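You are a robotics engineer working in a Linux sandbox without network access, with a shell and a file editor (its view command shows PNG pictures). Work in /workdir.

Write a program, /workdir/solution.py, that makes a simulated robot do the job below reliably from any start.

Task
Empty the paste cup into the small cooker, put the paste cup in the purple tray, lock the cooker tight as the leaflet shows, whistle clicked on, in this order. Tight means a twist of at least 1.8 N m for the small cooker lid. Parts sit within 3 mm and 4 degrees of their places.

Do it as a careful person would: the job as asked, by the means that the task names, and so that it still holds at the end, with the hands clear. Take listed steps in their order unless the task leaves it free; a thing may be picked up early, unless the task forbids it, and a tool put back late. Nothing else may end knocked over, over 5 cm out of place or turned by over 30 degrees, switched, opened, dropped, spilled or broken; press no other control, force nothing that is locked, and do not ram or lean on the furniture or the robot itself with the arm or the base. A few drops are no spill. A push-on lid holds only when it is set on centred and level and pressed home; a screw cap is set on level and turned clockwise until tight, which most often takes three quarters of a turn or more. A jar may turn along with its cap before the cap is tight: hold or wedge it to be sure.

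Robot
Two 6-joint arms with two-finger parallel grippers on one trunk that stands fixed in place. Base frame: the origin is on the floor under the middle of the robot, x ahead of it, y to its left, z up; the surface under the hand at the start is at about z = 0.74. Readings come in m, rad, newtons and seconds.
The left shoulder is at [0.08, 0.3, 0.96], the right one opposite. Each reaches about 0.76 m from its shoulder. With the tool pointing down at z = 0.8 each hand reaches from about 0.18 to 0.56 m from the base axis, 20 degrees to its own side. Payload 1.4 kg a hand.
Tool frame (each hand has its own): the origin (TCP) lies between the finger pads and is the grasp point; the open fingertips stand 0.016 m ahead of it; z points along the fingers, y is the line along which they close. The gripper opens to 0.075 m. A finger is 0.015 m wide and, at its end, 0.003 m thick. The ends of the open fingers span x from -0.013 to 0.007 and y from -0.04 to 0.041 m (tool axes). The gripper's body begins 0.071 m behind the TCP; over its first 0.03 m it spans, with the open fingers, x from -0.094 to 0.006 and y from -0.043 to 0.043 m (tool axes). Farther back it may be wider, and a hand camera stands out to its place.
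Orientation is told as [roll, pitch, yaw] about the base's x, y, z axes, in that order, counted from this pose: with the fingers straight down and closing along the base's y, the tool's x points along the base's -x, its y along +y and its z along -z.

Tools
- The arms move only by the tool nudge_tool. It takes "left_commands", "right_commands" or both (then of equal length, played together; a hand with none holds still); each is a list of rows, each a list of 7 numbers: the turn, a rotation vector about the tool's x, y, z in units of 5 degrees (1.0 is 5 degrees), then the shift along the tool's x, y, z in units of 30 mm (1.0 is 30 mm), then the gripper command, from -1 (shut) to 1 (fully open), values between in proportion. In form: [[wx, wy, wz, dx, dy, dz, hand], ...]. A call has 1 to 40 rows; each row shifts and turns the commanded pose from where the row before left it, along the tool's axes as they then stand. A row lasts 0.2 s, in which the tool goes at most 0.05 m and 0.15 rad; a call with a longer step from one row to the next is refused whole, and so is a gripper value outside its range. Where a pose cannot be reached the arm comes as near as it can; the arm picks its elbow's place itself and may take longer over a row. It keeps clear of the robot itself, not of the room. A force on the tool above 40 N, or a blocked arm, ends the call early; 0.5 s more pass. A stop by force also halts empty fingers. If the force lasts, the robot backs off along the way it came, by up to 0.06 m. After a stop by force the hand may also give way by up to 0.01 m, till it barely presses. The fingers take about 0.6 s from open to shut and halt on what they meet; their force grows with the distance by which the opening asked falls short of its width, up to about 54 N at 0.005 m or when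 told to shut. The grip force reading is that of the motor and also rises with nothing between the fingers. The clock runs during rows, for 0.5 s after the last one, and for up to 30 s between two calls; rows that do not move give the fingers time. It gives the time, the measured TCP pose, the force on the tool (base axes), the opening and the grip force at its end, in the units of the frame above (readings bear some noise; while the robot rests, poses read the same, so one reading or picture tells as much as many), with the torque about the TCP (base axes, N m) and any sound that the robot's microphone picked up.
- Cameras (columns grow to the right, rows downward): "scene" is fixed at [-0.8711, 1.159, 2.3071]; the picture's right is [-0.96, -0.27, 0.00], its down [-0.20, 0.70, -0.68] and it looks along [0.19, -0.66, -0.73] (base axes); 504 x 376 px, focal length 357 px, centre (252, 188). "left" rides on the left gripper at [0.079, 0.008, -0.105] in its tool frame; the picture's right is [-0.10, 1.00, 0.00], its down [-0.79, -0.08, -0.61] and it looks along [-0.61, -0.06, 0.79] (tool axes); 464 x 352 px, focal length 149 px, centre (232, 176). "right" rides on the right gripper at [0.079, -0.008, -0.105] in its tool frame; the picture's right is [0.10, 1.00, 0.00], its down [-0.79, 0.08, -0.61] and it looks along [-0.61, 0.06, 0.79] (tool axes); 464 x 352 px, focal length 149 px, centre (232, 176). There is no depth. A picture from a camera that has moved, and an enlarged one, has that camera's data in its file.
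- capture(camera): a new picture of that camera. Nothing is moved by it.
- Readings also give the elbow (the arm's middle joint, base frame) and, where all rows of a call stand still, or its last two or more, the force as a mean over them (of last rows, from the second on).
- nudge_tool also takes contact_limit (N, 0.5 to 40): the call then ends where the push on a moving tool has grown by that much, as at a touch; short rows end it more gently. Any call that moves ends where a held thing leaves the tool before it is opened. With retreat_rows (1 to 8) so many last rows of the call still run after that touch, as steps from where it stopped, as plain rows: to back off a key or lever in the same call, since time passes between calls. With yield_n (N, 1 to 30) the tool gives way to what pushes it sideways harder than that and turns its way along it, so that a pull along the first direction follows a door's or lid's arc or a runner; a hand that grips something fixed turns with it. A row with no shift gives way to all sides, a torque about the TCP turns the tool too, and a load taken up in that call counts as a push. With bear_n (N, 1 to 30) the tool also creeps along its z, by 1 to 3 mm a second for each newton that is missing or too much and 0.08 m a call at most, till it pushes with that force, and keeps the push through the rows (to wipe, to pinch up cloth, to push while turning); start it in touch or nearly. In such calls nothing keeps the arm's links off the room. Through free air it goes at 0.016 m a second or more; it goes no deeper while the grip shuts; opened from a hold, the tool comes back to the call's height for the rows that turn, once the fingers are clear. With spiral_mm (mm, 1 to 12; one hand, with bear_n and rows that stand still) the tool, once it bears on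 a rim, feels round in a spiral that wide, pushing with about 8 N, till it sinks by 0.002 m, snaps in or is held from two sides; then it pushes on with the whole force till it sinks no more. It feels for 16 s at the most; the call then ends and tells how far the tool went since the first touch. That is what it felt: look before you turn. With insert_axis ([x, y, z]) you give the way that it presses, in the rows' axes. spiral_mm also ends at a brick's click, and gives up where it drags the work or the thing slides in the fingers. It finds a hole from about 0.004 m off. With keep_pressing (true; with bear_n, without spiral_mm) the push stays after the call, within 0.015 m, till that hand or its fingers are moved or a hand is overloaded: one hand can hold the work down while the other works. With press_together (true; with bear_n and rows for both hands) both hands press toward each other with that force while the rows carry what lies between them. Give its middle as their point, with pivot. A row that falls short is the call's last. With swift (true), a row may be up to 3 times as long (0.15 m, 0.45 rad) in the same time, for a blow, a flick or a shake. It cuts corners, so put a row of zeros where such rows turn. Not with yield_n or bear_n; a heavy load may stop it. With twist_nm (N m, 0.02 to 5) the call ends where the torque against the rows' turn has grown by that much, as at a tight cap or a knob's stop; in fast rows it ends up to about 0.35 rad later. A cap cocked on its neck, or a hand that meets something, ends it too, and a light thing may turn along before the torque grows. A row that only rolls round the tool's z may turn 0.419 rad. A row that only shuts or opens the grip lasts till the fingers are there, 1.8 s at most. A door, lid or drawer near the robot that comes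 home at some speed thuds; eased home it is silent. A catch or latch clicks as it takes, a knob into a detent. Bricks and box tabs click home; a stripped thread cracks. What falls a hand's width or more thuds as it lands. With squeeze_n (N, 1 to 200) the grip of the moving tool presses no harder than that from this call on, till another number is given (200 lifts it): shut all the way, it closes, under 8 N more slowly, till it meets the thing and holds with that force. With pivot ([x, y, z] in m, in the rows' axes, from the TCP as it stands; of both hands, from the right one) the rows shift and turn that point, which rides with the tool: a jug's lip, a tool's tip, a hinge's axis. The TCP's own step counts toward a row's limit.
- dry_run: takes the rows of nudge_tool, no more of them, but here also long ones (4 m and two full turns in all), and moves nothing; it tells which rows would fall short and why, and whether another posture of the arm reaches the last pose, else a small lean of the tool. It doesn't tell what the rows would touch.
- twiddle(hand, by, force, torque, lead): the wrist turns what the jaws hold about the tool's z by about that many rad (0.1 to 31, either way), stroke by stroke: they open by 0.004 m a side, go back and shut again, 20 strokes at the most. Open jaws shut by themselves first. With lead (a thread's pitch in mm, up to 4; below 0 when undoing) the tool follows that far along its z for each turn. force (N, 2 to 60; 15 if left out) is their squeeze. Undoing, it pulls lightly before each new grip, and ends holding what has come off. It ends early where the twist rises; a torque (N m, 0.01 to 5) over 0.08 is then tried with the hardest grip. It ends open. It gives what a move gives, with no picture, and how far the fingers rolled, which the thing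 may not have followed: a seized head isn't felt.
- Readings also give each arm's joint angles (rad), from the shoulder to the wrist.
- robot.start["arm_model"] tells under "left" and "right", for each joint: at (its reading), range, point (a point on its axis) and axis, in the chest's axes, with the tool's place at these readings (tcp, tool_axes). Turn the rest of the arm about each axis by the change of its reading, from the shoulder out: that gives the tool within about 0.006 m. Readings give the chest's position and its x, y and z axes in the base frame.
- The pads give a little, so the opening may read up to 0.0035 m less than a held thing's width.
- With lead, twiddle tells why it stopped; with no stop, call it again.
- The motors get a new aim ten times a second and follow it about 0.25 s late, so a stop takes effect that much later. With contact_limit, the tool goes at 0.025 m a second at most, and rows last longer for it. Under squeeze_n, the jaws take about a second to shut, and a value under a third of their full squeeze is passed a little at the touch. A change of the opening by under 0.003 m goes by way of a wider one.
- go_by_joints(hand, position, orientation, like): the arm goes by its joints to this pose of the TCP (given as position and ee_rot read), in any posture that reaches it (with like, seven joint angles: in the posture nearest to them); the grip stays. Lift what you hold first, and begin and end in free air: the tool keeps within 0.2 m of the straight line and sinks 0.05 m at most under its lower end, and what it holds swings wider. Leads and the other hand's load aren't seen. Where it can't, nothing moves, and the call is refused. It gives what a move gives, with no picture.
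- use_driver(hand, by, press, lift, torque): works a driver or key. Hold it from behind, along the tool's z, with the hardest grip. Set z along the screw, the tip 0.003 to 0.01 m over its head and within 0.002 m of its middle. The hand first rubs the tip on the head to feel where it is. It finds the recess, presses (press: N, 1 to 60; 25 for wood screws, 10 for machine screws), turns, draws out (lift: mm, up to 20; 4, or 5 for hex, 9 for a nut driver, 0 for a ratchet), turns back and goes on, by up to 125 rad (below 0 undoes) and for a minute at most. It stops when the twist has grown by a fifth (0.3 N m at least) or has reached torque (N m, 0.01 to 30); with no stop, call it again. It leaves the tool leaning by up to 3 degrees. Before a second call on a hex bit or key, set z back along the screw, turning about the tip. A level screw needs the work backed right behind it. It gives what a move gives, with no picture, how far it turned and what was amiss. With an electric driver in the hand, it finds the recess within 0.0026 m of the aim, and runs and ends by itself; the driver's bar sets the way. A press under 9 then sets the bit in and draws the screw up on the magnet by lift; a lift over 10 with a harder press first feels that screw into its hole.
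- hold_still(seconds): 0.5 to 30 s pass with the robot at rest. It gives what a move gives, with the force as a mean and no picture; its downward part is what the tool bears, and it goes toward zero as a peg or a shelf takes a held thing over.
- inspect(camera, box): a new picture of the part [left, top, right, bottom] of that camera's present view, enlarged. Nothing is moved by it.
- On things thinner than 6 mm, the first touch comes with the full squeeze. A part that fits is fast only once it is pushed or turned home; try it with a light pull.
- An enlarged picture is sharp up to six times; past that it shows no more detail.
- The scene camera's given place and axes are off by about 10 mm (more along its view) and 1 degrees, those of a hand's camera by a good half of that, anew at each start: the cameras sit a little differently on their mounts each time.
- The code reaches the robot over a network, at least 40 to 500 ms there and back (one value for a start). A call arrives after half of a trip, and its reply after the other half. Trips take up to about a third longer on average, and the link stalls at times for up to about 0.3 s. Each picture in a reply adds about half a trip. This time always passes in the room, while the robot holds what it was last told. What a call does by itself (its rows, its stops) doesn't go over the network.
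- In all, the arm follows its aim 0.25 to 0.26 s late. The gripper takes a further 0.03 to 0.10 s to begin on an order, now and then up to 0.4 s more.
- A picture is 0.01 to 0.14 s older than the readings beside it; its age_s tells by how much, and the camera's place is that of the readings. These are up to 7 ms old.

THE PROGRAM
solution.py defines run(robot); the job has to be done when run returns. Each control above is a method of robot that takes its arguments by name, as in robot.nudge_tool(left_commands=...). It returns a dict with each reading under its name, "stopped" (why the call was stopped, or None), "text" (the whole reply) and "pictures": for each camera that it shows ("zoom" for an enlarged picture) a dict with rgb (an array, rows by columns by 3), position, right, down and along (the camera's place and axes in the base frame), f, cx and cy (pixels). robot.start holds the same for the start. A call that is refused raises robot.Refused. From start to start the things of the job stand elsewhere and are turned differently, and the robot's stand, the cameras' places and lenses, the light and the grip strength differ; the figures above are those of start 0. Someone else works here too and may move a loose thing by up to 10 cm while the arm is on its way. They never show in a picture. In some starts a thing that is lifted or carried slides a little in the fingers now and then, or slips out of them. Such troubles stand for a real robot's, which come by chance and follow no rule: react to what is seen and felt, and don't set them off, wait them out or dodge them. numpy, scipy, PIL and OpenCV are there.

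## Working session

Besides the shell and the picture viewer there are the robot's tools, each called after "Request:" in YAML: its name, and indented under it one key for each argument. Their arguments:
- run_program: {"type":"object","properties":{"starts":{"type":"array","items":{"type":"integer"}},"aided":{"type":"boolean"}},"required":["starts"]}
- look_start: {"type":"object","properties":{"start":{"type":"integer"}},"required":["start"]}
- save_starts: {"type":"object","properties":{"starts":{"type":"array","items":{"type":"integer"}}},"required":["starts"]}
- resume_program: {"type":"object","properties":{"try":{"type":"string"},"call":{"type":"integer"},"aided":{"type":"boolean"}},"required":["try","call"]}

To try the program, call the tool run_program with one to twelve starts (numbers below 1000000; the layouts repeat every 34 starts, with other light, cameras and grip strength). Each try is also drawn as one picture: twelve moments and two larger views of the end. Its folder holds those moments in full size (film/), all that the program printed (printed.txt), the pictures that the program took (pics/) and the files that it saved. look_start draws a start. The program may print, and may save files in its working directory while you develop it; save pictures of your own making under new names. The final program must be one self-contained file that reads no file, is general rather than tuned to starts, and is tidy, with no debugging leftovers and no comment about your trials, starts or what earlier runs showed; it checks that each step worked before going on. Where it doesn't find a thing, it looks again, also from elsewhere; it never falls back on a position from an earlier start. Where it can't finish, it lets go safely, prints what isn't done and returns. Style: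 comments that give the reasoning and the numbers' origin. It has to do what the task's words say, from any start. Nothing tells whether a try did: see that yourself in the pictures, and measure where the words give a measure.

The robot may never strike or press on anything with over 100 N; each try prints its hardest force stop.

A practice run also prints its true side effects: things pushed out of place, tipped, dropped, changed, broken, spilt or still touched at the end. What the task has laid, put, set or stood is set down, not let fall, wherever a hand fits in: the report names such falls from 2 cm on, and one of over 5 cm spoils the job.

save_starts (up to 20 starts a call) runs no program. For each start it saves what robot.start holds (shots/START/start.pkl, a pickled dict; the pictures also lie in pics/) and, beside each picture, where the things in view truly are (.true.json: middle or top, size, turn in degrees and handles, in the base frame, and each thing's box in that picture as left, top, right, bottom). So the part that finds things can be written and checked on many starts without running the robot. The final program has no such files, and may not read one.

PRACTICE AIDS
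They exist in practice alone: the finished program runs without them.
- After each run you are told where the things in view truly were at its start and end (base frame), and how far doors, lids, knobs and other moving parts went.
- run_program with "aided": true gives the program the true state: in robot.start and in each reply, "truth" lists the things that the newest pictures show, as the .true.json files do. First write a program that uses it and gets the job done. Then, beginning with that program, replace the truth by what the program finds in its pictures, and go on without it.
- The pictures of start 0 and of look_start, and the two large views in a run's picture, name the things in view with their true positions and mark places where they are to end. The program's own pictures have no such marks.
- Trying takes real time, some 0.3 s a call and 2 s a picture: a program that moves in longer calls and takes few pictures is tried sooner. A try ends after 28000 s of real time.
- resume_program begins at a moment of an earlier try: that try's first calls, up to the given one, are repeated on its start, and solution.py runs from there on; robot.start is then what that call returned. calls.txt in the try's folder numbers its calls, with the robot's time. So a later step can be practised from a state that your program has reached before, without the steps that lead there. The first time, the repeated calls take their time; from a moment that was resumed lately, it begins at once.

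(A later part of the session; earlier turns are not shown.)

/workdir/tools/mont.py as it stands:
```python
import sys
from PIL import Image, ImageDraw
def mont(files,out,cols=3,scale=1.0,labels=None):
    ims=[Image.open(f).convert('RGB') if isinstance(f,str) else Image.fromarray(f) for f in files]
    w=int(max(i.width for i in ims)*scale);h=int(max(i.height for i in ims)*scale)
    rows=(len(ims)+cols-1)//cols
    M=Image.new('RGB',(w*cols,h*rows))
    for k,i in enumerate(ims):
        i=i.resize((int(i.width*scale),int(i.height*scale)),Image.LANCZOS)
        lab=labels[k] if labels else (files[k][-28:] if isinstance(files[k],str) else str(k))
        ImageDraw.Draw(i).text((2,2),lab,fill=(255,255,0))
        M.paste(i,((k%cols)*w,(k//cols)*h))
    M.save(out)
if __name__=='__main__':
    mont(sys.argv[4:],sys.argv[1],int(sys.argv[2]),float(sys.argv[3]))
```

```bash
cd /workdir && cat src/60_hands.py
```

```text
# ------------------------------------------------------------ looking, handling

class Hands:
    """Looks, grasps and set-downs, each checked before the next begins."""

    def __init__(self, robot):
        self.motors = Motors(robot)
        self.world = World(self.motors)
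        self.plan = Planner(self.world)
        self.arms = self.motors.arms

    def held(self, arm):
        return next((thing for thing in self.world.things if thing.parent is arm), None)

    def travel(self, arm, q, level=False):
        if abs(q - arm.q).max() > 1.5 * DEG:
            self.motors.follow({arm: self.plan.route(arm, q, level)}, 0.7 if self.held(arm) else 1.0)

    def straight(self, arm, tool, pace=0.3, touch=False):
        self.motors.follow({arm: self.plan.line(arm, tool)}, pace, touch)

    def rise(self, arm, height, pace=0.3):
        """Lift the hand straight up, as far toward a height as the arm can."""
        tools = shift(z=np.linspace(height, 0, 9)) @ arm.tool()
        self.straight(arm, tools[np.argmax(arm.slack(arm.solve(tools)) > min(DEG, arm.slack(arm.q) - 1e-6))], pace)

    def park(self, arm):
        self.travel(arm, arm.solve(hand(0.3, 0.48 * arm.side, 1.08, 35 * DEG * arm.side, 20 * DEG)))

    def settle(self, arm, tool, point=(0, 0, 0), allowed=(0.0007, 0.0007, 0.0015)):
        """Bring a point of the tool to where it would be at a pose, to within `allowed` along x, y and z.

        Friction leaves each joint some tenths of a degree off. The wrist has the shortest lever, so it
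        does the fine work, and a big joint moves only for what the wrist cannot do.
        """
        point = np.array([point], float)
        for _ in range(6):
            miss = (place(tool, point) - place(arm.tool(), point))[0]
            if (abs(miss) < allowed).all():
                return
            free = np.array([0.2, 0.2, 0.2, 1, 1, 0.1]) * max(0.5 * DEG, length(miss) / 0.3)
            slopes = arm.jacobian(arm.q, point[0]) * free
            noise = np.diag((0.3 * np.array(allowed))**2)
            change = free * (slopes.T @ np.linalg.solve(slopes @ slopes.T + noise, miss))
            self.motors.adjust(arm, change * (abs(change) > 0.07 * DEG))

    def see(self, arm, *things):
        """Measure things in one enlarged picture; tells whether the first was found."""
        picture = self.world.shoot(arm, self.world.frame(arm, things))
        return [self.world.find(picture, thing) for thing in things][0]

    def scan(self, arm):
        """Measure all that a camera shows; gives the things that were found."""
        world, picture = self.world, self.world.shoot(arm)
        if world.leaflet.pose is None:
            world.detect(picture, world.leaflet)
        return [thing for thing in world.things if thing.edges and not thing.hidden and world.find(picture, thing)]

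    def look_from(self, arm, points, distance, slant):
        """Bring a camera to where it sees some points best; tells whether there is such a place."""
        other = self.plan.other(arm)
        q = self.plan.viewpoint(arm, points, distance, slant * DEG, self.plan.bulk(other, other.q))
        if q is not None:
            self.travel(arm, q)
        return q is not None

    def search(self, things):
        """Look over the table from one place after another until all the things have been seen."""
        wanted = set(things)
        for x, y, z, tilt in ((0.33, 0.3, 1.08, 20), (0.35, 0.1, 1.05, 18), (0.44, 0.42, 1.0, 12), (0.42, 0.2, 1.02, 12),
                              (0.5, 0.15, 0.99, 32), (0.5, 0.45, 0.99, 32), (0.28, 0.45, 1.04, 5), (0.28, 0.1, 1.04, 5)):
            for arm in self.arms:
                if wanted and not self.held(arm):
                    self.travel(arm, arm.solve(hand(x, y * arm.side, z, 0, tilt * DEG)))
                    wanted -= set(self.scan(arm))
                    if y < 0.3:
                        self.park(arm)
        if wanted:
            raise Trouble("not found: " + ", ".join(thing.name for thing in wanted))

    def locate(self, thing, arm=None):
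        """Look at a thing from above, and search for it if it is not where it was."""
        if thing.pose is not None:
            free = [each for each in self.arms if not self.held(each)]
            arm = arm or min(free, key=lambda each: length(each.base - origin(thing.world())))
            if not self.held(self.plan.other(arm)):
                self.park(self.plan.other(arm))
            points = place(thing.world(), thing.skin)
            if self.look_from(arm, points, 0.2 + 0.6 * thing.size, 15) and thing in self.scan(arm):
                return
        thing.pose = thing.parent = None
        self.search([thing])

    def check_grip(self, arm, thing):
        if abs(arm.width - self.plan.holds[thing].width) > min(0.005, 0.6 * self.plan.holds[thing].width):
            raise Trouble("the %s is not in the hand" % thing.name)

    def pick(self, arm, thing, tool):
        """Grasp a thing with the tool at a pose in its frame, and lift it."""
        world, hold = self.world, self.plan.holds[thing]
        self.park(self.plan.other(arm))
        self.motors.jaws(arm, hold.opening)
        # From high up the thing shows whole; the second look, close by, leaves little way to err on.
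        high = shift(z=np.array([0.11, 0.09, 0.075, RISE[-1]])) @ thing.world() @ tool
        self.travel(arm, arm.solve(high[np.argmax(np.r_[arm.slack(arm.solve(high[:-1])) > SLACK, True])]))
        for height in (thing.skin[:, 2].max() - tool[2, 3] + 0.03, 0):
            before = thing.world()
            if not self.see(arm, thing) and height > 0 or not self.unmoved(thing, before):
                raise Trouble("the %s is not where it was" % thing.name)
            self.straight(arm, self.above_floor(shift(z=height) @ thing.world() @ tool))
        self.settle(arm, self.above_floor(thing.world() @ tool), allowed=(0.0015, 0.0015, 0.001))
        self.motors.jaws(arm, 0.0)
        self.check_grip(arm, thing)
        # Shutting centres the thing between the pads; otherwise it stays as it stood.
        grip = invert(arm.tool()) @ thing.world()
        grip = shift(y=-(grip @ tool)[1, 3]) @ grip
        world.put(thing, arm.tool() @ grip, spread(2, 2, 1.5, 1.5), arm)
        arm.load = np.r_[thing.weight, place(grip, thing.centre)[0]]
        self.rise(arm, RISE[-1], 0.25)
        self.check_grip(arm, thing)

    def unmoved(self, thing, before):
        step = difference(before, thing.world())
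        return length(step[3:]) < 0.02 and abs(step[2]) < 10 * DEG

    def above_floor(self, tool):
        """Raise a grasp if the fingertips would dig into the table."""
        tips = place(tool, np.array([[0.0056, 0, 0.016], [-0.0044, 0, 0.016]]))
        return shift(z=max(0, self.world.floor(tool) + 0.0003 - tips[:, 2].min())) @ tool

    def watch(self, arm, points, postures):
        """Post the other hand where its camera sees some points while this arm works there; gives that arm."""
        other = self.plan.other(arm)
        bulk = np.vstack([self.plan.bulk(arm, q) for q in (arm.q, *postures)])
        q = self.plan.viewpoint(other, points, 0.27, 42 * DEG, bulk)
        if q is None:
            self.park(other)
        else:
            self.travel(other, q)
        return other

    def aim(self, arm, thing, goal):
        """The best of a goal's poses for a thing as it is now held, relative to the goal's support."""
        yaws = turn(2, self.plan.holds[thing].yaws)
        score, tools = self.plan.access(arm, thing, goal, (yaws @ invert(thing.pose))[None])
        if not np.isfinite(score).any():
            return None
        best = score[:, 0].argmax()
        return goal.poses[best] @ tools[best, 0] @ thing.pose

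    def bring(self, arm, thing, goal, entry):
        """Carry a held thing to just above its goal and line it up by sight. Gives the seat and the watching arm."""
        world, support = self.world, goal.support

        def tool(height):
            return shift(z=height) @ (seat if support is None else support.world() @ seat) @ invert(thing.pose)

        self.see(arm, thing)
        for _ in range(3):
            seat = self.aim(arm, thing, goal)
            if seat is None:
                raise Trouble("the %s cannot be brought to its place as it is held" % thing.name)
            before, points = tool(0), place(tool(0) @ thing.pose, thing.skin)
            if support in (world.pot, world.lid):
                points = np.vstack([points, place(support.world(), support.skin)])
            watcher = self.watch(arm, points, arm.solve(np.array([tool(0), tool(RISE[-1])])))
            seen = self.scan(watcher)
            if support is not None and support not in seen:
                self.locate(support)
            elif length(origin(tool(0)) - origin(before)) < 0.02 and world.floor(tool(0) @ thing.pose) < tool(0)[2, 3]:
                break
        else:
            raise Trouble("the place for the %s was not seen" % thing.name)
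        self.travel(arm, arm.solve(tool(RISE[-1] - 0.01)), level=thing is world.cup)
        exact = support in (world.pot, world.lid)
        for height in (entry + 0.015, entry, entry, entry)[:4 if exact else 1]:
            self.check_grip(arm, thing)
            before, pair = tool(0), [support, thing] if exact else [thing]
            seen = set()
            for each in (watcher, arm)[:1 if thing is world.lid else 2]:
                picture = world.shoot(each, world.frame(each, pair))
                seen |= {part for part in pair if world.find(picture, part)}
            if exact and (len(seen) < 2 or length(origin(tool(0)) - origin(before)) > 0.025):
                raise Trouble("the %s could not be lined up" % thing.name)
            miss = origin(tool(height) @ thing.pose) - origin(thing.world())
            if exact and length(miss[:2]) < 0.0009 and abs(miss[2]) < 0.003:
                break
            if length(miss) > 0.005 or length(difference(arm.tool(), tool(height))[:3]) > 1.5 * DEG:
                self.straight(arm, tool(height), 0.25)
            if exact:
                self.settle(arm, tool(height), origin(thing.pose), (0.0005, 0.0005, 0.002))
        return tool(0), watcher

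    def press(self, arm, thing, tool, force):
        """Lower a held thing to a little below its seat, hand its weight over, and press with some force.

        The arm gives way by about 5 mm a newton, so the 3 mm too many press only lightly.
        """
        self.straight(arm, shift(z=-0.003) @ shift(*(origin(arm.tool()) - origin(tool)) * [1, 1, 0]) @ tool, 0.1, touch=True)
        self.motors.lean(arm, np.r_[-force, origin(thing.pose)])

    def release(self, arm, thing, support):
        """Let go of a thing that stands, and draw the hand away upward."""
        self.motors.lean(arm, np.zeros(4))
        pose = thing.world()
        self.motors.jaws(arm, self.plan.holds[thing].opening)
        if support is None or support is self.world.tray:
            self.world.put(thing, upright(*origin(pose)[:2], self.world.floor(pose), heading(pose)), spread(0.3, 3, 4, 0.5))
        else:
            self.world.put(thing, pose, spread(2, 2, 2, 2), support)
        self.rise(arm, 0.08)

    def set_down(self, thing, goal):
        """Set a held thing down on the table or in the tray."""
        arm = thing.holder()
        tool, _ = self.bring(arm, thing, goal, 0.0)
        self.straight(arm, shift(z=-0.003) @ tool, 0.1, touch=True)
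        self.motors.lean(arm, np.r_[-0.7, origin(thing.pose)])
        self.release(arm, thing, goal.support)

    def fetch(self, thing, make_goal):
        """Get a thing into a hand that can bring it to a goal, setting it down for a new grasp if need be."""
        for _ in range(4):
            arm = thing.holder()
            if arm and self.aim(arm, thing, make_goal()) is not None:
                return arm
            if arm:
                self.set_down(thing, self.plan.stopover(thing, make_goal()))
            self.locate(thing)
            score, arm, tool = self.plan.transfer(thing, make_goal())
            if not np.isfinite(score):
                score, arm, tool = self.plan.transfer(thing, self.plan.stopover(thing, make_goal()))
            if not np.isfinite(score):
                raise Trouble("no grasp leads on with the %s" % thing.name)
            self.pick(arm, thing, tool)
        raise Trouble("the %s could not be fetched" % thing.name)

    def recover(self):
        """After a trouble: note what is still held, open empty hands, and draw both hands up."""
        for arm in self.arms:
            thing = self.held(arm)
            if thing is not None:
                try:
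                    self.check_grip(arm, thing)
                    arm.load = np.r_[thing.weight, place(thing.pose, thing.centre)[0]]
                except Trouble:
                    pose = thing.world()
                    self.world.put(thing, upright(*origin(pose)[:2], self.world.floor(pose), heading(pose)),
                                   spread(1, 15, 20, 3))
            if self.held(arm) is None:
                arm.load = np.zeros(4)
                if arm.opening == 0:
                    self.motors.jaws(arm, min(arm.width + 0.02, OPEN))
            if self.plan.clearance(arm, arm.q, arm.width, self.held(arm), getattr(self.held(arm), "pose", None)) < TRANSIT:
                self.rise(arm, 0.06)
```

```bash
cd /workdir && cat src/70_job.py; cat dev/rec.py dev/h_trace.py
```

```text
# ----------------------------------------------------------------------- job

class Job(Hands):
    """The steps in the order of the task and of the leaflet. Each may be called again after a trouble."""

    def survey(self):
        world = self.world
        for arm in self.arms:
            if not any(world.calibrate(arm) for _ in range(2)):
                print("The %s camera could not be calibrated; going on with its stated mount." % arm.name)
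        self.motors.follow({arm: np.linspace(arm.q, arm.solve(hand(0.33, 0.3 * arm.side, 1.08, 0, 20 * DEG)), 20)
                            for arm in self.arms})
        things = [thing for thing in world.things if thing.edges]
        seen = self.scan(self.arms[1]) + self.scan(self.arms[0])
        self.search([thing for thing in things if thing not in seen])
        feet = np.vstack([place(thing.world(), thing.skin[(thing.skin[:, 2] == 0) & (
            (length(thing.skin) < 0.1) | (thing is world.tray))]) for thing in things])[:, :2]
        world.area = feet.min(0) + 0.02, feet.max(0) - 0.02

    def empty_cup(self):
        world, cup, pot = self.world, self.world.cup, self.world.pot
        if not cup.holder():
            self.locate(cup)
            score, arm, tool = self.plan.transfer(cup, self.plan.tray_places(), pour=True)
            if not np.isfinite(score):
                raise Trouble("no grasp of the cup allows pouring")
            self.pick(arm, cup, tool)
        arm = cup.holder()
        self.see(arm, cup)
        for _ in range(3):
            score, poses = self.plan.pour(arm, cup.pose)
            if not np.isfinite(score):
                raise Trouble("the cup cannot be tipped over the pot")
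            before, path = pot.world(), arm.solve(pot.world() @ poses @ invert(cup.pose))
            watcher = self.watch(arm, place(pot.world(), pot.skin), path[[0, 6, -1]])
            if pot not in self.scan(watcher):
                self.locate(pot)
            elif self.unmoved(pot, before):
                break
        else:
            raise Trouble("the pot was not seen")
        self.travel(arm, path[0], level=True)
        self.check_grip(arm, cup)
        if not self.see(watcher, pot, cup) or not self.unmoved(pot, before):
            raise Trouble("the pot is not where it was")
        path = arm.solve(pot.world() @ poses @ invert(cup.pose))
        self.motors.follow({arm: path[:5]}, 0.5)
        self.motors.follow({arm: path[5:]}, 0.3)
        # The paste is thick: it gets time, and a few light shakes for what clings.
        for _ in range(3):
            self.motors.send({arm: [arm.command]}, rest=15)
            self.motors.follow({arm: path[[-2, -1, -2, -1]]}, 1.0)
        self.motors.send({arm: [arm.command]}, rest=15)
        self.check_grip(arm, cup)
        self.see(watcher, pot)
        cup.weight = arm.load[0] = 0.6
        cup.spots = [(STEEL, points, weight) for _, points, weight in cup.spots]
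        self.motors.follow({arm: path[::-1]}, 0.6)

    def stow_cup(self):
        cup = self.world.cup
        self.fetch(cup, self.plan.tray_places)
        self.set_down(cup, self.plan.tray_places())
        self.locate(cup)
        if self.world.floor(cup.world()) == TABLE:
            raise Trouble("the cup is not in the tray")

    def offset(self, thing, support, height):
        """How far a thing sits from its seat: sideways, upward, and in tilt."""
        pose = invert(support.world()) @ thing.world()
        return length(origin(pose)[:2]), pose[2, 3] - height, lean(pose)

    def seat_gasket(self):
        gasket, pot = self.world.gasket, self.world.pot
        goal = Goal(pot, shift(z=GASKET_SEAT)[None])
        arm = self.fetch(gasket, lambda: goal)
        tool, watcher = self.bring(arm, gasket, goal, 0.008)
        self.press(arm, gasket, shift(z=0.003) @ tool, 0.3)
        self.release(arm, gasket, pot)
        seen = [self.see(each, gasket, pot) for each in (watcher, arm)]
        aside, up, tilt = self.offset(gasket, pot, GASKET_SEAT)
        if not any(seen) or aside > 0.003 or up > 0.004 or tilt > 3 * DEG:
            raise Trouble("the gasket does not lie in its seat")

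    def set_lid(self):
        world, lid, pot = self.world, self.world.lid, self.world.pot
        goal = Goal(pot, upright(0, 0, LID_SEAT, LOCK_TURN)[None])
        arm = self.fetch(lid, lambda: goal)
        world.gasket.hidden = True
        tool, watcher = self.bring(arm, lid, goal, 0.016)
        self.press(arm, lid, tool, 1.0)
        seen = self.see(watcher, lid, pot)
        aside, up, tilt = self.offset(lid, pot, LID_SEAT)
        # A lid that has missed rests on the rim, 9 mm higher.
        if not seen or aside > 0.004 or up > 0.004 or tilt > 3 * DEG:
            raise Trouble("the lid has not dropped into its seat")
        # The first 10 degrees take little twist and bring the lugs under the rim.
        arc = turn(2, np.linspace(0, -10, 11) * DEG)
        self.motors.follow({arm: arm.solve(pot.world() @ arc @ invert(pot.world()) @ arm.tool())}, 0.15, touch=True)
        self.release(arm, lid, pot)
        self.see(watcher, lid, pot)

    def lock_angle(self):
        return heading(invert(self.world.pot.world()) @ self.world.lid.world())

    def tighten(self):
        """One hand's shut fingers stop the pot's handle while the other's push the lid's handle onto it."""
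        world, plan, lid, pot = self.world, self.plan, self.world.lid, self.world.pot
        self.locate(lid)
        score, roles = plan.pushers(pot.world())
        if roles is None:
            raise Trouble("the handles are out of reach")

        def poses(pot_angle, lid_angle):
            return {arm: plan.push_poses(pot.world(), way, pot_angle if way > 0 else lid_angle, *pose)
                    for arm, way, *pose in roles}

        for arm in self.arms:
            self.park(arm)
        for arm, _ in poses(0, 0).items():
            self.motors.jaws(arm, 0.0)
            self.travel(arm, arm.solve(shift(z=0.05) @ poses(-8 * DEG, self.lock_angle() + 8 * DEG)[arm]))
            if not self.see(arm, lid, pot):
                raise Trouble("the cooker is not where it was")
        for arm, tool in poses(-5 * DEG, self.lock_angle() + 5 * DEG).items():
            self.straight(arm, tool)
            self.settle(arm, tool, PUSH_POINT, (0.003, 0.003, 0.0015))
        self.motors.follow({arm: plan.line(arm, tool) for arm, tool in poses(0, self.lock_angle()).items()}, 0.15, touch=True)
        radius, twists = roles[0][2], []
        for force in np.r_[2:PUSH_FORCE + 4.1] * 0.195 / radius:
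            tips = {way: place(invert(pot.world()) @ arm.tool(), PUSH_POINT[None])[0] for arm, way, *_ in roles}
            apart = np.diff([np.arctan2(tips[way][1] + way * 0.014, tips[way][0]) for way in (1, -1)])[0]
            across = (pot.world() @ turn(2, apart / 2))[:3, 1]
            # Each hand is aimed where it is now, but at its proper height and radius; what the command
            # leads by is the force. The pot's side is aimed at its first place, so that nothing drifts.
            commands = {}
            for (arm, way, *_), tool in zip(roles, poses(0, apart).values()):
                q = arm.solve(tool)
                commands[arm] = [np.clip(q - arm.offset + arm.deflection(q, way * force * across, PUSH_POINT), *arm.limits)]
            self.motors.send(commands, rest=4, stray=25 * DEG)
            twists = [abs(arm.wrench[2] + np.cross(origin(arm.tool()) - origin(pot.world()), arm.wrench[3:])[2])
                      for arm in self.arms]
            # Friction makes the hand that holds read low, so the smaller reading is a lower bound.
            if force * radius >= PUSH_FORCE * 0.195 - 1e-6 and min(twists) > 2.2:
                break
        self.motors.send({arm: np.linspace(arm.command, arm.solve(tool) - arm.offset, 8)
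                          for arm, tool in poses(-6 * DEG, apart + 6 * DEG).items()})
        for arm in self.arms:
            self.rise(arm, 0.07)
        world.loosen(lid, spread(0, 3, 0, 0))
        lid.pose = upright(0, 0, LID_SEAT, apart)
        lid.parent = pot
        for arm in self.arms:
            self.park(arm)
        self.locate(lid)
        if min(twists) < 1.8 or self.lock_angle() > 6 * DEG:
            raise Trouble("the lid is not tight")

    def click_whistle(self):
        whistle, lid = self.world.whistle, self.world.lid
        goal = Goal(lid, shift(z=WHISTLE_SEAT)[None])
        arm = self.fetch(whistle, lambda: goal)
        tool, watcher = self.bring(arm, whistle, goal, 0.019)
        self.motors.heard = ""
        self.press(arm, whistle, tool, 2.0)
        for force in (4, 6, 8):
            if "snap" not in self.motors.heard:
                self.motors.lean(arm, np.r_[-force, origin(whistle.pose)])
        if "snap" not in self.motors.heard:
            raise Trouble("the whistle has not clicked on")
        self.release(arm, whistle, lid)
        self.see(watcher, whistle, lid)

    def attempt(self, step):
        """Carry out a step, with a fresh look after each trouble; tells whether it worked."""
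        for _ in range(5):
            try:
                step()
                return True
            except Trouble as trouble:
                print("Trouble:", trouble)
            for _ in range(2):
                try:
                    self.recover()
                    break
                except Trouble as trouble:
                    print("Trouble:", trouble)
        return False

    def clear_hands(self):
        for arm in self.arms:
            self.park(arm)


def run(robot):
    job = Job(robot)
    steps = [("find the things", job.survey), ("empty the paste cup into the cooker", job.empty_cup),
             ("put the cup in the tray", job.stow_cup), ("lay the gasket in the rim", job.seat_gasket),
             ("set the lid on", job.set_lid), ("turn the lid tight", job.tighten),
             ("click the whistle on", job.click_whistle)]
    while steps and job.attempt(steps[0][1]):
        steps.pop(0)
    job.attempt(job.clear_hands)
    print("Not done: " + "; ".join(name for name, _ in steps) if steps else "All steps are done.")
# ---- dev harness
import pickle, time as _time
np.set_printoptions(precision=4, suppress=True, linewidth=200)
def say(*a):
    with open('say.txt', 'a') as f: print(*a, file=f)
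class Rec:
    def __init__(s, robot):
        s.robot = robot; s.start = robot.start; s.Refused = robot.Refused; s.n = 0; s.t = {}; s.log = []; s.last = robot.start; s.truth = {o['name']: o for o in robot.start.get('truth', [])}; s.fresh = []
    def __getattr__(s, k):
        def f(**kw):
            s.n += 1; t0 = _time.time(); r = getattr(s.robot, k)(**kw); s.t[k] = s.t.get(k, 0) + _time.time() - t0
            for l in r['text'].splitlines():
                if r.get('stopped') or any(w in l for w in ('short', 'reach', 'heard', 'clear')): say('    TEXT', l[:200]) if ':' not in l[:30] or any(w in l for w in ('short', 'reach', 'heard', 'clear', 'stop')) else 0
            if 'left_position' in r: s.last = r
            if r.get('truth'): s.truth.update({o['name']: o for o in r['truth']}); s.fresh = [o['name'] for o in r['truth']]
            if k in ('capture', 'inspect'):
                s.log.append(dict(n=s.n, h=kw['camera'], box=kw.get('box'), cam=list(r['pictures'].values())[0], r={a: b for a, b in s.last.items() if a not in ('pictures', 'text', 'truth')}, truth=dict(s.truth), fresh=s.fresh))
            return r
        return f
    def save(s): pickle.dump(dict(start={k: v for k, v in s.start.items() if k != 'pictures'}, log=s.log), open('log.pkl', 'wb'))
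# ---- dev: trace
import traceback, json as _json
NAMES={'tray':'purple tray','lid':'small cooker lid','pot':'small cooker','cup':'paste cup','gasket':'gasket','whistle':'red-topped whistle','leaflet':'leaflet'}
def true_pose(truth,name):
    o=truth.get(NAMES.get(name))
    if o is None or name=='leaflet': return None
    a=o['yaw']*DEG; off={'pot':0.054,'lid':0.0625}.get(name,0); x,y=o['centre'][0]-off*np.cos(a),o['centre'][1]-off*np.sin(a)
    return upright(x,y,o['foot_top_z'][0],a if name in('pot','lid','tray') else 0)
def fm(v,k=1e3,n=1): return '('+','.join(('%.'+str(n)+'f')%(x*k) for x in np.ravel(v))+')'
def nm(a): return a.name if hasattr(a,'name') else ('goal:'+nm(a.support) if isinstance(a,Goal) else ('%.3g'%a if isinstance(a,float) else (a if isinstance(a,str) else '')))
R=None; J=None; DEPTH=[0]
def stamp(): return '%3d %5.1f '%(R.n,R.last['time_s'])+' '*DEPTH[0]
def traced(cls,name,after=None,pre=True):
    f=getattr(cls,name)
    def g(self,*a,**k):
        if pre: say(stamp()+name,*[nm(x) for x in a])
        DEPTH[0]+=1
        try: r=f(self,*a,**k)
        except Trouble as t:
            if not getattr(t,'said',0): t.said=1; say(stamp()+'TROUBLE',t)
            raise
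        finally: DEPTH[0]-=1
        if after:
            o=after(self,r,*a,**k)
            if o: say(stamp()+o)
        return r
    setattr(cls,name,g)
def dots(im,px,col,s,r=1.0):
    for u,v in px:
        if abs(u)<3000 and abs(v)<3000: cv2.circle(im,(int(round((u*s-.5)*16)),int(round((v*s-.5)*16))),int(r*16),col,-1,cv2.LINE_AA,4)
def a_find(W,ok,pic,t):
    e=R.log[-1]
    if 'im' not in e.keys():
        im=cv2.resize(e['cam']['rgb'],None,fx=2,fy=2,interpolation=cv2.INTER_CUBIC); m=cv2.resize(pic.free,None,fx=2,fy=2,interpolation=cv2.INTER_NEAREST)
        im[cv2.morphologyEx(m,cv2.MORPH_GRADIENT,np.ones((2,2)))>0]=(0,255,255); 
        for x in R.log: x.pop('im',None)
        e['im']=im
    share=0
    if t.pose is not None:
        rows,share=W.visible(pic,t,t.world())
        if len(rows): dots(e['im'],pic.project(invert(pic.arm.camera())@t.world(),rows[:,:3])[0],(0,255,0) if ok else (255,0,0),2)
    cv2.imwrite('v%03d.jpg'%e['n'],e['im'][...,::-1],[1,88])
    if not ok and share<.3 and e['box'] is None: return
    T=true_pose(R.truth,t.name) if NAMES[t.name] in R.fresh else None; o=''
    if t.pose is not None:
        P=t.world(); o=' at'+fm(origin(P),1,4)+('y%.1f'%(heading(P)/DEG) if t.turns else '')+' l%.1f'%(lean(P)/DEG)
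        if T is not None: o+=' err'+fm(origin(P)-origin(T))+('y%.1f'%(((heading(P)-heading(T))/DEG+90)%180-90) if t.turns else '')
    n=getattr(W,'note',None); W.note=None
    return '%s %s %s s%.1f%s %s'%('+' if ok else 'MISS',pic.arm.name[0],t.name,share,o,'' if n is None else ' '.join('%.2f/%.2f'%x for x in n[0])+' !%d'%n[1])
def a_settle(H,r,arm,tool,point=(0,0,0),allowed=None):
    p=np.array([point],float); return 'settled '+fm(place(arm.tool(),p)-place(tool,p))+' rot'+fm(difference(tool,arm.tool())[:3],1/DEG)
def a_straight(H,r,arm,tool,*a,**k): return 'straight %s to%s miss%s rot%s'%(arm.name[0],fm(origin(tool),1,3),fm(origin(arm.tool())-origin(tool)),fm(difference(tool,arm.tool())[:3],1/DEG))
def a_travel(H,r,arm,q,*a,**k): return 'travel %s %s t%d miss%s'%(arm.name[0],fm(origin(arm.tool(q)),1,3),np.arccos(-arm.tool(q)[2,2])/DEG,fm(arm.q-q,1/DEG))
traced(World,'find',a_find,False); traced(Hands,'settle',a_settle,False); traced(Hands,'straight',a_straight,False); traced(Hands,'travel',a_travel,False)
traced(Motors,'adjust',lambda M,r,arm,c:'adjust'+fm(c,1/DEG,2),False)
traced(Motors,'jaws',lambda M,r,arm,o:'jaws %s %.0f -> %.1f'%(arm.name[0],o*1e3,arm.width*1e3),False)
traced(Motors,'lean',lambda M,r,arm,l:'lean %.1f at%s F%s %s'%(l[0],fm(origin(arm.tool()),1,4),fm(arm.wrench[3:],1),M.heard),False)
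traced(Motors,'relax')
traced(Job,'offset',lambda H,r,t,s,h:'OFFSET %s %s tilt %.1f'%(t.name,fm(r[:2]),r[2]/DEG),False)
for n in 'search locate pick watch bring press release set_down fetch recover'.split(): traced(Hands,n)
for n in 'survey empty_cup stow_cup seat_gasket set_lid tighten click_whistle'.split(): traced(Job,n)
_run=run; _init=Job.__init__
def _job(self,robot):
    global J; J=self; _init(self,robot)
Job.__init__=_job
def run(robot):
    global R; R=Rec(robot); t0=_time.time()
    try: _run(R)
    except BaseException: say(traceback.format_exc()); raise
    finally:
        for x in R.log: x.pop('im',None)
        say('real %.0f s, %d calls, %d pictures'%(_time.time()-t0,R.n,len(R.log)),{k:round(v) for k,v in R.t.items()},'cpu %.0f'%_time.process_time())
```

```bash
cd /workdir && sed -i 's/; s\/0\\.(\[0-9\])\/.\\1\/g//' tools/log.sh && cat tools/log.sh && ls runs | tail -5 && ls runs/024* | head -80 && tools/log.sh 0 0 200 | head -170
```

```text
#!/bin/bash
# log.sh DIR [from [to]]: the trace without routine sightings of other things
d=$(ls -d /workdir/runs/*_start$1 | tail -1); [ -d "/workdir/runs/$1" ] && d=/workdir/runs/$1
awk -v a=${2:-0} -v b=${3:-9999} '{n=$1+0; if ($1 ~ /^[0-9]+$/) cur=n} cur>=a && cur<=b' $d/say.txt | grep -v -E "travel . \(0.300,-?0.480|\+ . tray|search $" | sed -E 's/ +/ /g' | cut -c1-170
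021_start9
022_start28
022_start4
023_start0
024_start0
calls.txt
film
film.png
pics
printed.txt
say.txt
solution.py
v004.jpg
v005.jpg
v008.jpg
v010.jpg
v012.jpg
v017.jpg
v019.jpg
v021.jpg
v032.jpg
v034.jpg
v036.jpg
v038.jpg
v039.jpg
v048.jpg
v050.jpg
v054.jpg
v056.jpg
v065.jpg
v067.jpg
v069.jpg
v070.jpg
v076.jpg
v077.jpg
v081.jpg
v082.jpg
v085.jpg
v086.jpg
v094.jpg
v095.jpg
v098.jpg
v099.jpg
v100.jpg
v101.jpg
 0 0.0 survey
 4 3.6 + r lid s0.9 at(0.5236,-0.4896,0.7400)y-145.2 l0.1 err(4.4,1.6,0.0)y-0.2 0.87/0.69 0.86/0.79 !1
 4 3.6 + r pot s0.9 at(0.5582,-0.1828,0.7399)y150.2 l0.1 err(2.4,1.2,-0.1)y0.2 0.86/0.41 0.98/0.70 !2
 4 3.6 + r cup s0.9 at(0.4394,-0.3136,0.7400) l0.0 err(2.4,1.4,-0.0) 0.95/0.48 !0
 4 3.6 + r gasket s1.0 at(0.5456,0.1193,0.7526) l0.6 err(-0.4,4.3,-1.4) 0.92/0.52 !0
 4 3.6 + r whistle s0.9 at(0.4091,0.1857,0.7440) l0.0 err(-0.9,1.7,-0.0) 0.88/0.77 !0
 5 3.6 + l lid s0.3 at(0.5247,-0.4928,0.7400)y-145.6 l0.1 err(5.5,-1.7,0.0)y-0.6 1.00/0.61 !1
 5 3.6 + l pot s0.8 at(0.5592,-0.1862,0.7400)y150.2 l0.1 err(3.4,-2.2,-0.0)y0.2 0.80/0.40 0.98/1.03 !2
 5 3.6 + l cup s0.9 at(0.4401,-0.3161,0.7398) l0.1 err(3.1,-1.1,-0.2) 0.94/0.42 !2
 5 3.6 + l gasket s1.0 at(0.5472,0.1145,0.7532) l0.1 err(1.2,-0.5,-0.8) 0.95/0.59 !2
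 5 3.6 + l whistle s0.9 at(0.4104,0.1825,0.7439) l0.0 err(0.4,-1.5,-0.1) 0.95/0.65 !3
 5 3.6 empty_cup
 5 3.6 locate cup
 7 15.8 travel r (0.477,-0.315,0.913) t4 miss(0.1,-0.1,0.1,-0.1,0.0,-0.1)
 8 15.8 + r lid s0.8 at(0.5208,-0.4932,0.7400)y-145.3 l0.1 err(1.6,-2.1,0.0)y-0.3 0.86/0.83 1.00/0.60 !2
 8 15.8 + r pot s0.7 at(0.5573,-0.1864,0.7401)y150.2 l0.2 err(1.5,-2.4,0.1)y0.2 0.97/0.57 1.00/1.07 !1
 8 15.8 + r cup s1.0 at(0.4372,-0.3160,0.7398) l0.1 err(0.2,-1.0,-0.2) 0.95/0.49 !2
 8 15.8 + r gasket s0.7 at(0.5470,0.1145,0.7540) l0.1 err(1.0,-0.5,-0.0) 0.92/0.69 !5
 8 15.8 pick right cup 
 8 15.8 jaws r 75 -> 75.2
 9 22.3 travel r (0.437,-0.316,0.897) t54 miss(0.1,-0.2,0.0,0.6,-0.1,-0.1)
 10 22.3 + r cup s0.9 at(0.4368,-0.3159,0.7399) l0.1 err(-0.2,-0.9,-0.1) 1.00/0.99 !1
 11 25.9 straight r to(0.437,-0.316,0.842) miss(-2.7,-0.1,-3.7) rot(-0.1,1.0,-0.1)
 12 25.9 + r cup s0.9 at(0.4367,-0.3159,0.7398) l0.1 err(-0.3,-0.9,-0.2) 0.98/0.44 !1
 13 29.4 straight r to(0.437,-0.316,0.787) miss(-1.7,1.5,-0.7) rot(-0.2,-0.0,-0.2)
 14 30.7 adjust(-0.00,0.00,-0.08,-0.28,-0.38,-0.00)
 14 30.7 settled (0.4,0.6,0.6) rot(0.4,-0.6,-0.1)
 15 32.4 jaws r 0 -> 53.4
 16 35.9 straight r to(0.438,-0.315,0.848) miss(-0.8,0.4,-1.7) rot(0.1,0.3,0.2)
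 17 35.9 + r cup s0.3 at(0.4361,-0.3146,0.7988) l0.4 err(0.1,1.4,1.8) 0.89/0.18 !0
 17 35.9 watch right 
 18 42.3 travel l (0.407,0.053,0.984) t55 miss(0.1,0.3,0.3,0.2,0.4,-0.0)
 19 42.3 + l lid s0.7 at(0.5165,-0.4934,0.7401)y-143.4 l0.2 err(-2.7,-2.2,0.1)y1.6 0.55/0.18 0.73/0.33 !3
 19 42.3 + l pot s0.8 at(0.5564,-0.1860,0.7402)y149.9 l0.3 err(0.6,-2.0,0.2)y-0.1 0.75/0.26 0.98/0.95 !2
 20 49.7 travel r (0.565,-0.222,0.911) t54 miss(-0.2,-0.8,1.3,-1.1,-0.5,0.0)
 21 49.7 + l pot s0.7 at(0.5561,-0.1860,0.7402)y149.7 l0.3 err(0.4,-2.0,0.2)y-0.3 0.64/0.39 0.98/1.08 !4
 21 49.7 MISS l cup s0.1 at(0.5633,-0.2269,0.8628) l0.7 err(-0.7,2.1,1.8) 
 32 91.5 + l pot s0.6 at(0.5566,-0.1860,0.7402)y149.8 l0.3 err(0.9,-2.0,0.2)y-0.2 0.65/0.30 0.98/1.13 !3
 33 100.5 stow_cup
 33 100.5 fetch cup 
 33 100.5 set_down cup goal:tray
 33 100.5 bring right cup goal:tray 0
 34 100.5 + r cup s0.3 at(0.5657,-0.2231,0.8653) l0.5 err(-0.3,-1.1,1.3) 1.00/0.22 !0
 34 100.5 watch right 
 35 105.9 travel l (0.404,0.121,0.934) t35 miss(-0.1,0.1,0.1,0.1,0.3,-0.2)
 36 105.9 + l lid s0.4 at(0.5197,-0.4923,0.7400)y-143.3 l0.5 err(0.5,-1.1,0.0)y1.7 0.71/0.28 !5
 36 105.9 + l pot s0.7 at(0.5552,-0.1833,0.7402)y149.9 l0.3 err(-0.5,0.7,0.2)y-0.1 0.69/0.24 0.97/0.87 !9
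 37 114.1 travel r (0.378,0.064,0.841) t54 miss(-0.3,0.2,-0.0,0.5,0.2,-0.4)
 38 114.1 + l cup s0.3 at(0.3787,0.0558,0.7891) l2.4 err(-2.3,-0.2,2.1) 1.00/0.69 !1
 39 114.1 + r cup s0.3 at(0.3786,0.0555,0.7889) l2.0 err(-2.4,-0.5,2.9) 1.00/0.24 !0
 40 117.5 straight r to(0.378,0.064,0.807) miss(-0.1,-0.5,-2.4) rot(-0.0,0.7,0.1)
 41 120.2 straight r to(0.378,0.064,0.789) miss(1.3,0.9,4.3) rot(0.2,-0.9,-0.0)
 42 122.0 lean -0.7 at(0.3787,0.0643,0.7924) F(0.3,-0.1,2.9) 
 42 122.0 release right cup tray
 43 123.9 lean 0.0 at(0.3789,0.0644,0.7926) F(-0.3,-0.9,2.6) 
 44 125.6 jaws r 75 -> 74.7
 45 128.7 straight r to(0.378,0.064,0.870) miss(0.4,-0.2,0.5) rot(-0.0,-0.0,-0.1)
 45 128.7 locate cup
 47 139.2 travel l (0.397,0.043,0.922) t4 miss(0.1,-0.2,0.1,-0.5,-0.0,0.1)
 48 139.2 + l lid s0.4 at(0.5202,-0.4894,0.7399)y-143.7 l0.3 err(1.0,1.8,-0.1)y1.3 0.86/0.72 0.75/0.51 !1
 48 139.2 + l pot s0.3 at(0.5543,-0.1813,0.7402)y150.2 l0.3 err(-1.4,2.7,0.2)y0.2 0.91/0.39 1.00/1.21 !1
 48 139.2 + l cup s1.0 at(0.3779,0.0654,0.7440) l0.0 err(-4.1,2.4,0.0) 0.95/0.90 !0
 48 139.2 + l gasket s0.8 at(0.5417,0.1196,0.7540) l0.1 err(-4.3,4.6,0.0) 0.92/0.68 !1
 48 139.2 + l whistle s0.8 at(0.4056,0.1864,0.7440) l0.0 err(-4.4,2.4,-0.0) 0.95/1.09 !1
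 48 139.2 seat_gasket
 48 139.2 fetch gasket 
 48 139.2 locate gasket
 49 145.9 travel l (0.480,0.217,0.868) t4 miss(0.1,-0.1,0.2,-0.3,-0.1,-0.0)
 50 145.9 + l gasket s1.0 at(0.5405,0.1205,0.7541) l0.1 err(-5.5,5.5,0.1) 0.92/0.69 !2
 50 145.9 + l whistle s0.6 at(0.4037,0.1871,0.7440) l0.0 err(-6.3,3.1,0.0) 1.00/1.25 !1
 50 145.9 pick right gasket 
 52 153.0 jaws r 30 -> 29.8
 53 158.6 travel r (0.572,0.051,0.880) t37 miss(0.5,0.0,-0.5,-0.1,-0.4,0.1)
 54 158.6 + r gasket s0.8 at(0.5404,0.1203,0.7541) l0.1 err(-5.6,5.3,0.1) 0.85/0.77 !1
 55 162.5 straight r to(0.571,0.050,0.790) miss(2.9,0.9,5.6) rot(-0.2,-0.8,0.1)
 56 162.5 + r gasket s1.0 at(0.5407,0.1204,0.7541) l0.1 err(-5.3,5.4,0.1) 0.94/0.83 !2
 57 165.1 straight r to(0.572,0.050,0.770) miss(-2.3,0.9,-4.2) rot(-0.1,0.3,-0.1)
 58 166.4 adjust(-0.00,-0.32,-0.13,0.00,-0.50,-0.00)
 59 167.7 adjust(-0.00,0.15,0.09,0.85,-0.15,-0.00)
 60 168.9 adjust(0.00,-0.50,-0.22,-0.22,-0.12,-0.00)
 61 170.2 adjust(0.00,0.49,0.28,2.09,0.23,0.00)
 62 171.5 adjust(0.00,-0.44,-0.20,-0.44,0.00,0.00)
 62 171.5 settled (0.8,1.2,0.3) rot(0.8,1.2,-0.1)
 63 173.2 jaws r 0 -> 7.0
 64 176.1 straight r to(0.573,0.053,0.831) miss(0.6,-0.6,-6.3) rot(0.1,0.3,-0.0)
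 64 176.1 bring right gasket goal:pot 0.008
 65 176.1 + r gasket s0.8 at(0.5459,0.1237,0.8114) l0.8 err(-6.1,7.7,4.4) 0.92/1.01 !17
 65 176.1 watch right 
 66 181.8 travel l (0.334,0.007,0.986) t55 miss(-0.1,-0.2,0.3,0.4,0.4,-0.2)
 67 181.8 + l lid s0.9 at(0.5207,-0.4882,0.7398)y-143.6 l0.3 err(1.5,2.9,-0.2)y1.4 0.97/0.48 0.76/0.30 !1
 67 181.8 + l pot s0.7 at(0.5536,-0.1800,0.7401)y150.9 l0.3 err(-2.2,4.0,0.1)y0.9 0.77/0.34 0.98/1.04 !4
 67 181.8 + l gasket s0.4 at(0.5461,0.1220,0.8117) l1.3 err(-6.9,5.0,2.7) 1.00/1.00 !3
 68 187.5 travel r (0.562,-0.255,0.911) t36 miss(0.0,-0.4,0.3,-0.0,-0.2,0.1)
 69 187.5 + l pot s0.8 at(0.5534,-0.1793,0.7401)y150.8 l0.3 err(-2.3,4.7,0.1)y0.8 0.76/0.48 0.88/0.87 !1
 69 187.5 + l gasket s0.9 at(0.5555,-0.1785,0.9000) l0.0 err(-1.5,4.5,1.0) 0.92/0.81 !3
 70 187.5 + r pot s0.5 at(0.5533,-0.1794,0.7401)y150.8 l0.3 err(-2.4,4.6,0.1)y0.8 0.55/0.79 !1
 70 187.5 + r gasket s0.8 at(0.5550,-0.1776,0.9004) l0.2 err(-2.0,5.4,1.4) 0.97/0.92 !1
 71 191.3 straight r to(0.561,-0.255,0.883) miss(-2.7,-0.5,0.8) rot(0.2,0.0,-0.0)
 72 192.6 adjust(0.00,0.12,0.00,-0.70,-0.07,0.00)
 73 193.9 adjust(0.00,0.00,0.00,-0.24,0.00,0.00)
 74 195.2 adjust(0.00,0.00,-0.00,-0.27,0.13,0.00)
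 75 196.5 adjust(0.00,-0.00,0.00,0.14,0.09,-0.00)
 75 196.5 settled (0.2,-0.2,-0.2) rot(0.2,-0.7,0.0)
 76 196.5 + l pot s0.7 at(0.5532,-0.1791,0.7401)y150.9 l0.3 err(-2.5,4.9,0.1)y0.9 0.65/0.46 0.88/0.87 !1
 76 196.5 + l gasket s0.9 at(0.5548,-0.1796,0.8694) l0.5 err(-2.2,5.4,2.4) 0.94/0.95 !2
 77 196.5 + r pot s0.5 at(0.5532,-0.1795,0.7401)y150.8 l0.3 err(-2.6,4.5,0.1)y0.8 0.75/0.65 !4
 77 196.5 + r gasket s0.8 at(0.5542,-0.1787,0.8694) l0.6 err(-2.8,6.3,2.4) 0.96/0.95 !1
 78 200.0 straight r to(0.561,-0.255,0.868) miss(-0.3,2.4,-1.2) rot(-0.4,-0.2,-0.3)
 79 201.3 adjust(-0.10,-0.10,-0.00,0.00,-0.48,-0.00)
 80 202.5 adjust(0.12,0.25,0.10,-0.08,0.00,0.00)
 80 202.5 settled (0.4,-0.5,1.3) rot(0.3,-0.5,-0.1)
 81 202.5 + l pot s0.7 at(0.5531,-0.1791,0.7401)y150.9 l0.3 err(-2.7,4.9,0.1)y0.9 0.68/0.41 0.90/0.90 !1
 81 202.5 + l gasket s0.9 at(0.5538,-0.1810,0.8552) l0.3 err(-3.2,6.0,2.2) 0.95/0.93 !3
 82 202.5 + r pot s0.4 at(0.5532,-0.1792,0.7401)y150.8 l0.3 err(-2.6,4.8,0.1)y0.8 0.78/0.56 !0
 82 202.5 + r gasket s0.8 at(0.5540,-0.1802,0.8552) l0.5 err(-3.0,6.8,2.2) 0.99/0.86 !2
 83 205.4 adjust(0.09,0.16,0.00,-0.14,0.12,0.00)
 84 206.7 adjust(0.07,0.14,0.00,-0.21,0.00,0.00)
 84 206.7 settled (-0.1,0.1,0.4) rot(0.1,-0.4,-0.2)
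 85 206.7 + l pot s0.7 at(0.5531,-0.1790,0.7401)y150.9 l0.3 err(-2.6,5.0,0.1)y0.9 0.63/0.37 0.88/0.86 !0
 85 206.7 + l gasket s0.9 at(0.5532,-0.1803,0.8538) l0.2 err(-3.8,6.7,1.8) 0.94/0.88 !3
 86 206.7 + r pot s0.4 at(0.5530,-0.1783,0.7401)y150.8 l0.3 err(-2.7,5.7,0.1)y0.8 0.72/0.51 !5
 86 206.7 + r gasket s0.8 at(0.5535,-0.1795,0.8536) l0.3 err(-3.5,7.5,1.6) 0.97/0.84 !2
 87 209.5 adjust(0.00,0.07,0.00,-0.17,0.24,0.00)
 88 210.8 adjust(0.00,0.00,0.00,-0.28,0.20,0.00)
 88 210.8 settled (0.3,-0.4,-0.4) rot(-0.2,-0.6,-0.3)
 88 210.8 press right gasket 0.3
 89 212.9 straight r to(0.561,-0.254,0.860) miss(2.7,-0.5,5.8) rot(0.3,-1.0,-0.1)
 90 214.8 lean -0.3 at(0.5652,-0.2550,0.8652) F(-1.8,-0.1,3.0) 
 90 214.8 release right gasket pot
 91 216.7 lean 0.0 at(0.5653,-0.2553,0.8653) F(-2.0,-0.5,3.4) 
 92 219.2 jaws r 30 -> 29.9
 93 222.3 straight r to(0.566,-0.256,0.947) miss(-1.1,0.4,-3.9) rot(0.1,0.2,-0.0)
 94 222.3 + l gasket s0.9 at(0.5590,-0.1799,0.8482) l1.2 err(-3.0,6.1,3.2) 0.89/0.75 !1
 94 222.3 + l pot s0.6 at(0.5533,-0.1783,0.7401)y151.0 l0.3 err(-2.5,6.7,0.1)y1.0 0.58/0.41 0.78/0.90 !1
 95 222.3 + r gasket s1.0 at(0.5584,-0.1799,0.8484) l1.3 err(-3.6,6.1,3.4) 0.94/0.82 !2
 95 222.3 MISS r pot s0.3 at(0.5532,-0.1784,0.7401)y151.0 l0.3 err(-2.6,6.6,0.1)y1.0 
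 95 222.3 OFFSET gasket (5.0,3.3) tilt 1.5
 95 222.3 TROUBLE the gasket does not lie in its seat
 95 222.3 recover
 95 222.3 seat_gasket
 95 222.3 fetch gasket 
 95 222.3 locate gasket
 97 233.7 travel r (0.455,-0.248,0.956) t4 miss(0.2,0.5,-0.8,0.9,-0.2,-0.5)
 98 233.7 + r pot s0.5 at(0.5529,-0.1784,0.7401)y150.9 l0.3 err(-2.8,6.6,0.1)y0.9 0.97/0.73 1.00/1.06 !2
 98 233.7 + r gasket s1.0 at(0.5585,-0.1796,0.8479) l1.3 err(-3.5,6.4,2.9) 0.98/0.74 !6
 98 233.7 TROUBLE no grasp leads on with the gasket
 98 233.7 recover
 98 233.7 seat_gasket
 98 233.7 fetch gasket 
 98 233.7 locate gasket
 98 233.7 travel r (0.455,-0.248,0.955) t4 miss(0.2,0.5,-0.7,0.7,-0.5,-0.2)
 99 233.7 + r pot s0.5 at(0.5525,-0.1781,0.7401)y151.0 l0.3 err(-3.3,6.9,0.1)y1.0 0.93/0.77 0.94/1.06 !1
 99 233.7 + r gasket s1.0 at(0.5573,-0.1788,0.8477) l1.2 err(-4.7,7.2,2.7) 0.96/0.74 !7
 99 233.7 TROUBLE no grasp leads on with the gasket
 99 233.7 recover
 99 233.7 seat_gasket
 99 233.7 fetch gasket 
 99 233.7 locate gasket
 99 233.7 travel r (0.454,-0.247,0.955) t4 miss(0.2,0.7,-1.2,0.9,-0.5,-0.2)
100 233.7 + r pot s0.4 at(0.5517,-0.1776,0.7401)y151.0 l0.3 err(-4.0,7.4,0.1)y1.0 0.98/0.78 1.00/1.06 !2
100 233.7 + r gasket s1.0 at(0.5568,-0.1785,0.8475) l1.2 err(-5.2,7.5,2.5) 0.95/0.71 !2
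100 233.7 TROUBLE no grasp leads on with the gasket
100 233.7 recover
100 233.7 seat_gasket
100 233.7 fetch gasket 
100 233.7 locate gasket
100 233.7 travel r (0.454,-0.247,0.955) t5 miss(0.1,0.8,-1.4,1.0,-0.4,-0.2)
101 233.7 + r pot s0.4 at(0.5509,-0.1772,0.7401)y151.0 l0.3 err(-4.9,7.8,0.1)y1.0 0.93/0.78 0.94/1.06 !3
101 233.7 + r gasket s1.0 at(0.5559,-0.1779,0.8474) l1.2 err(-6.1,8.1,2.4) 0.92/0.71 !2
101 233.7 TROUBLE no grasp leads on with the gasket
```

```bash
cd /workdir && python3 tools/mont.py tmp/m.png 2 0.8 runs/024_start0/v032.jpg runs/024_start0/v085.jpg runs/024_start0/v086.jpg runs/024_start0/v094.jpg && ls dev tmp tools && cat runs/024_start0/calls.txt | sed -n 84,96p | cut -c1-200
```

```text
dev:
__pycache__
arm0.py
ba.py
dv.py
h_collect.py
h_shape.py
h_trace.py
kin.py
lay.py
lib.py
rec.py
rig.py
vis.py

tmp:
__pycache__
a.py
ba1.pkl
ba1.py
ba2.pkl
ba2.py
cams.pkl
fing.py
g1.pkl
g2.pkl
l1.pkl
l2.pkl
l3.pkl
l4.pkl
m.png
m2.png
o.txt
ov.py
p1.pkl
p1.py
p2.py
p3.py
pour.py
shape.pkl
shape.py
shape0.pkl
shape1.pkl
shape2.py
t1.py
w1.pkl
w2.pkl
x1.png
x7.png

tools:
build.sh
last.sh
log.sh
mont.py
tab.py
tab2.py
84 206.7 s nudge_tool
85 206.8 s inspect
86 207.6 s inspect
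87 209.5 s nudge_tool
88 210.8 s nudge_tool
89 212.9 s nudge_tool
90 214.8 s nudge_tool
91 216.7 s nudge_tool
92 219.2 s nudge_tool
93 222.3 s nudge_tool
94 222.4 s inspect
95 223.2 s inspect
96 228.4 s nudge_tool
```

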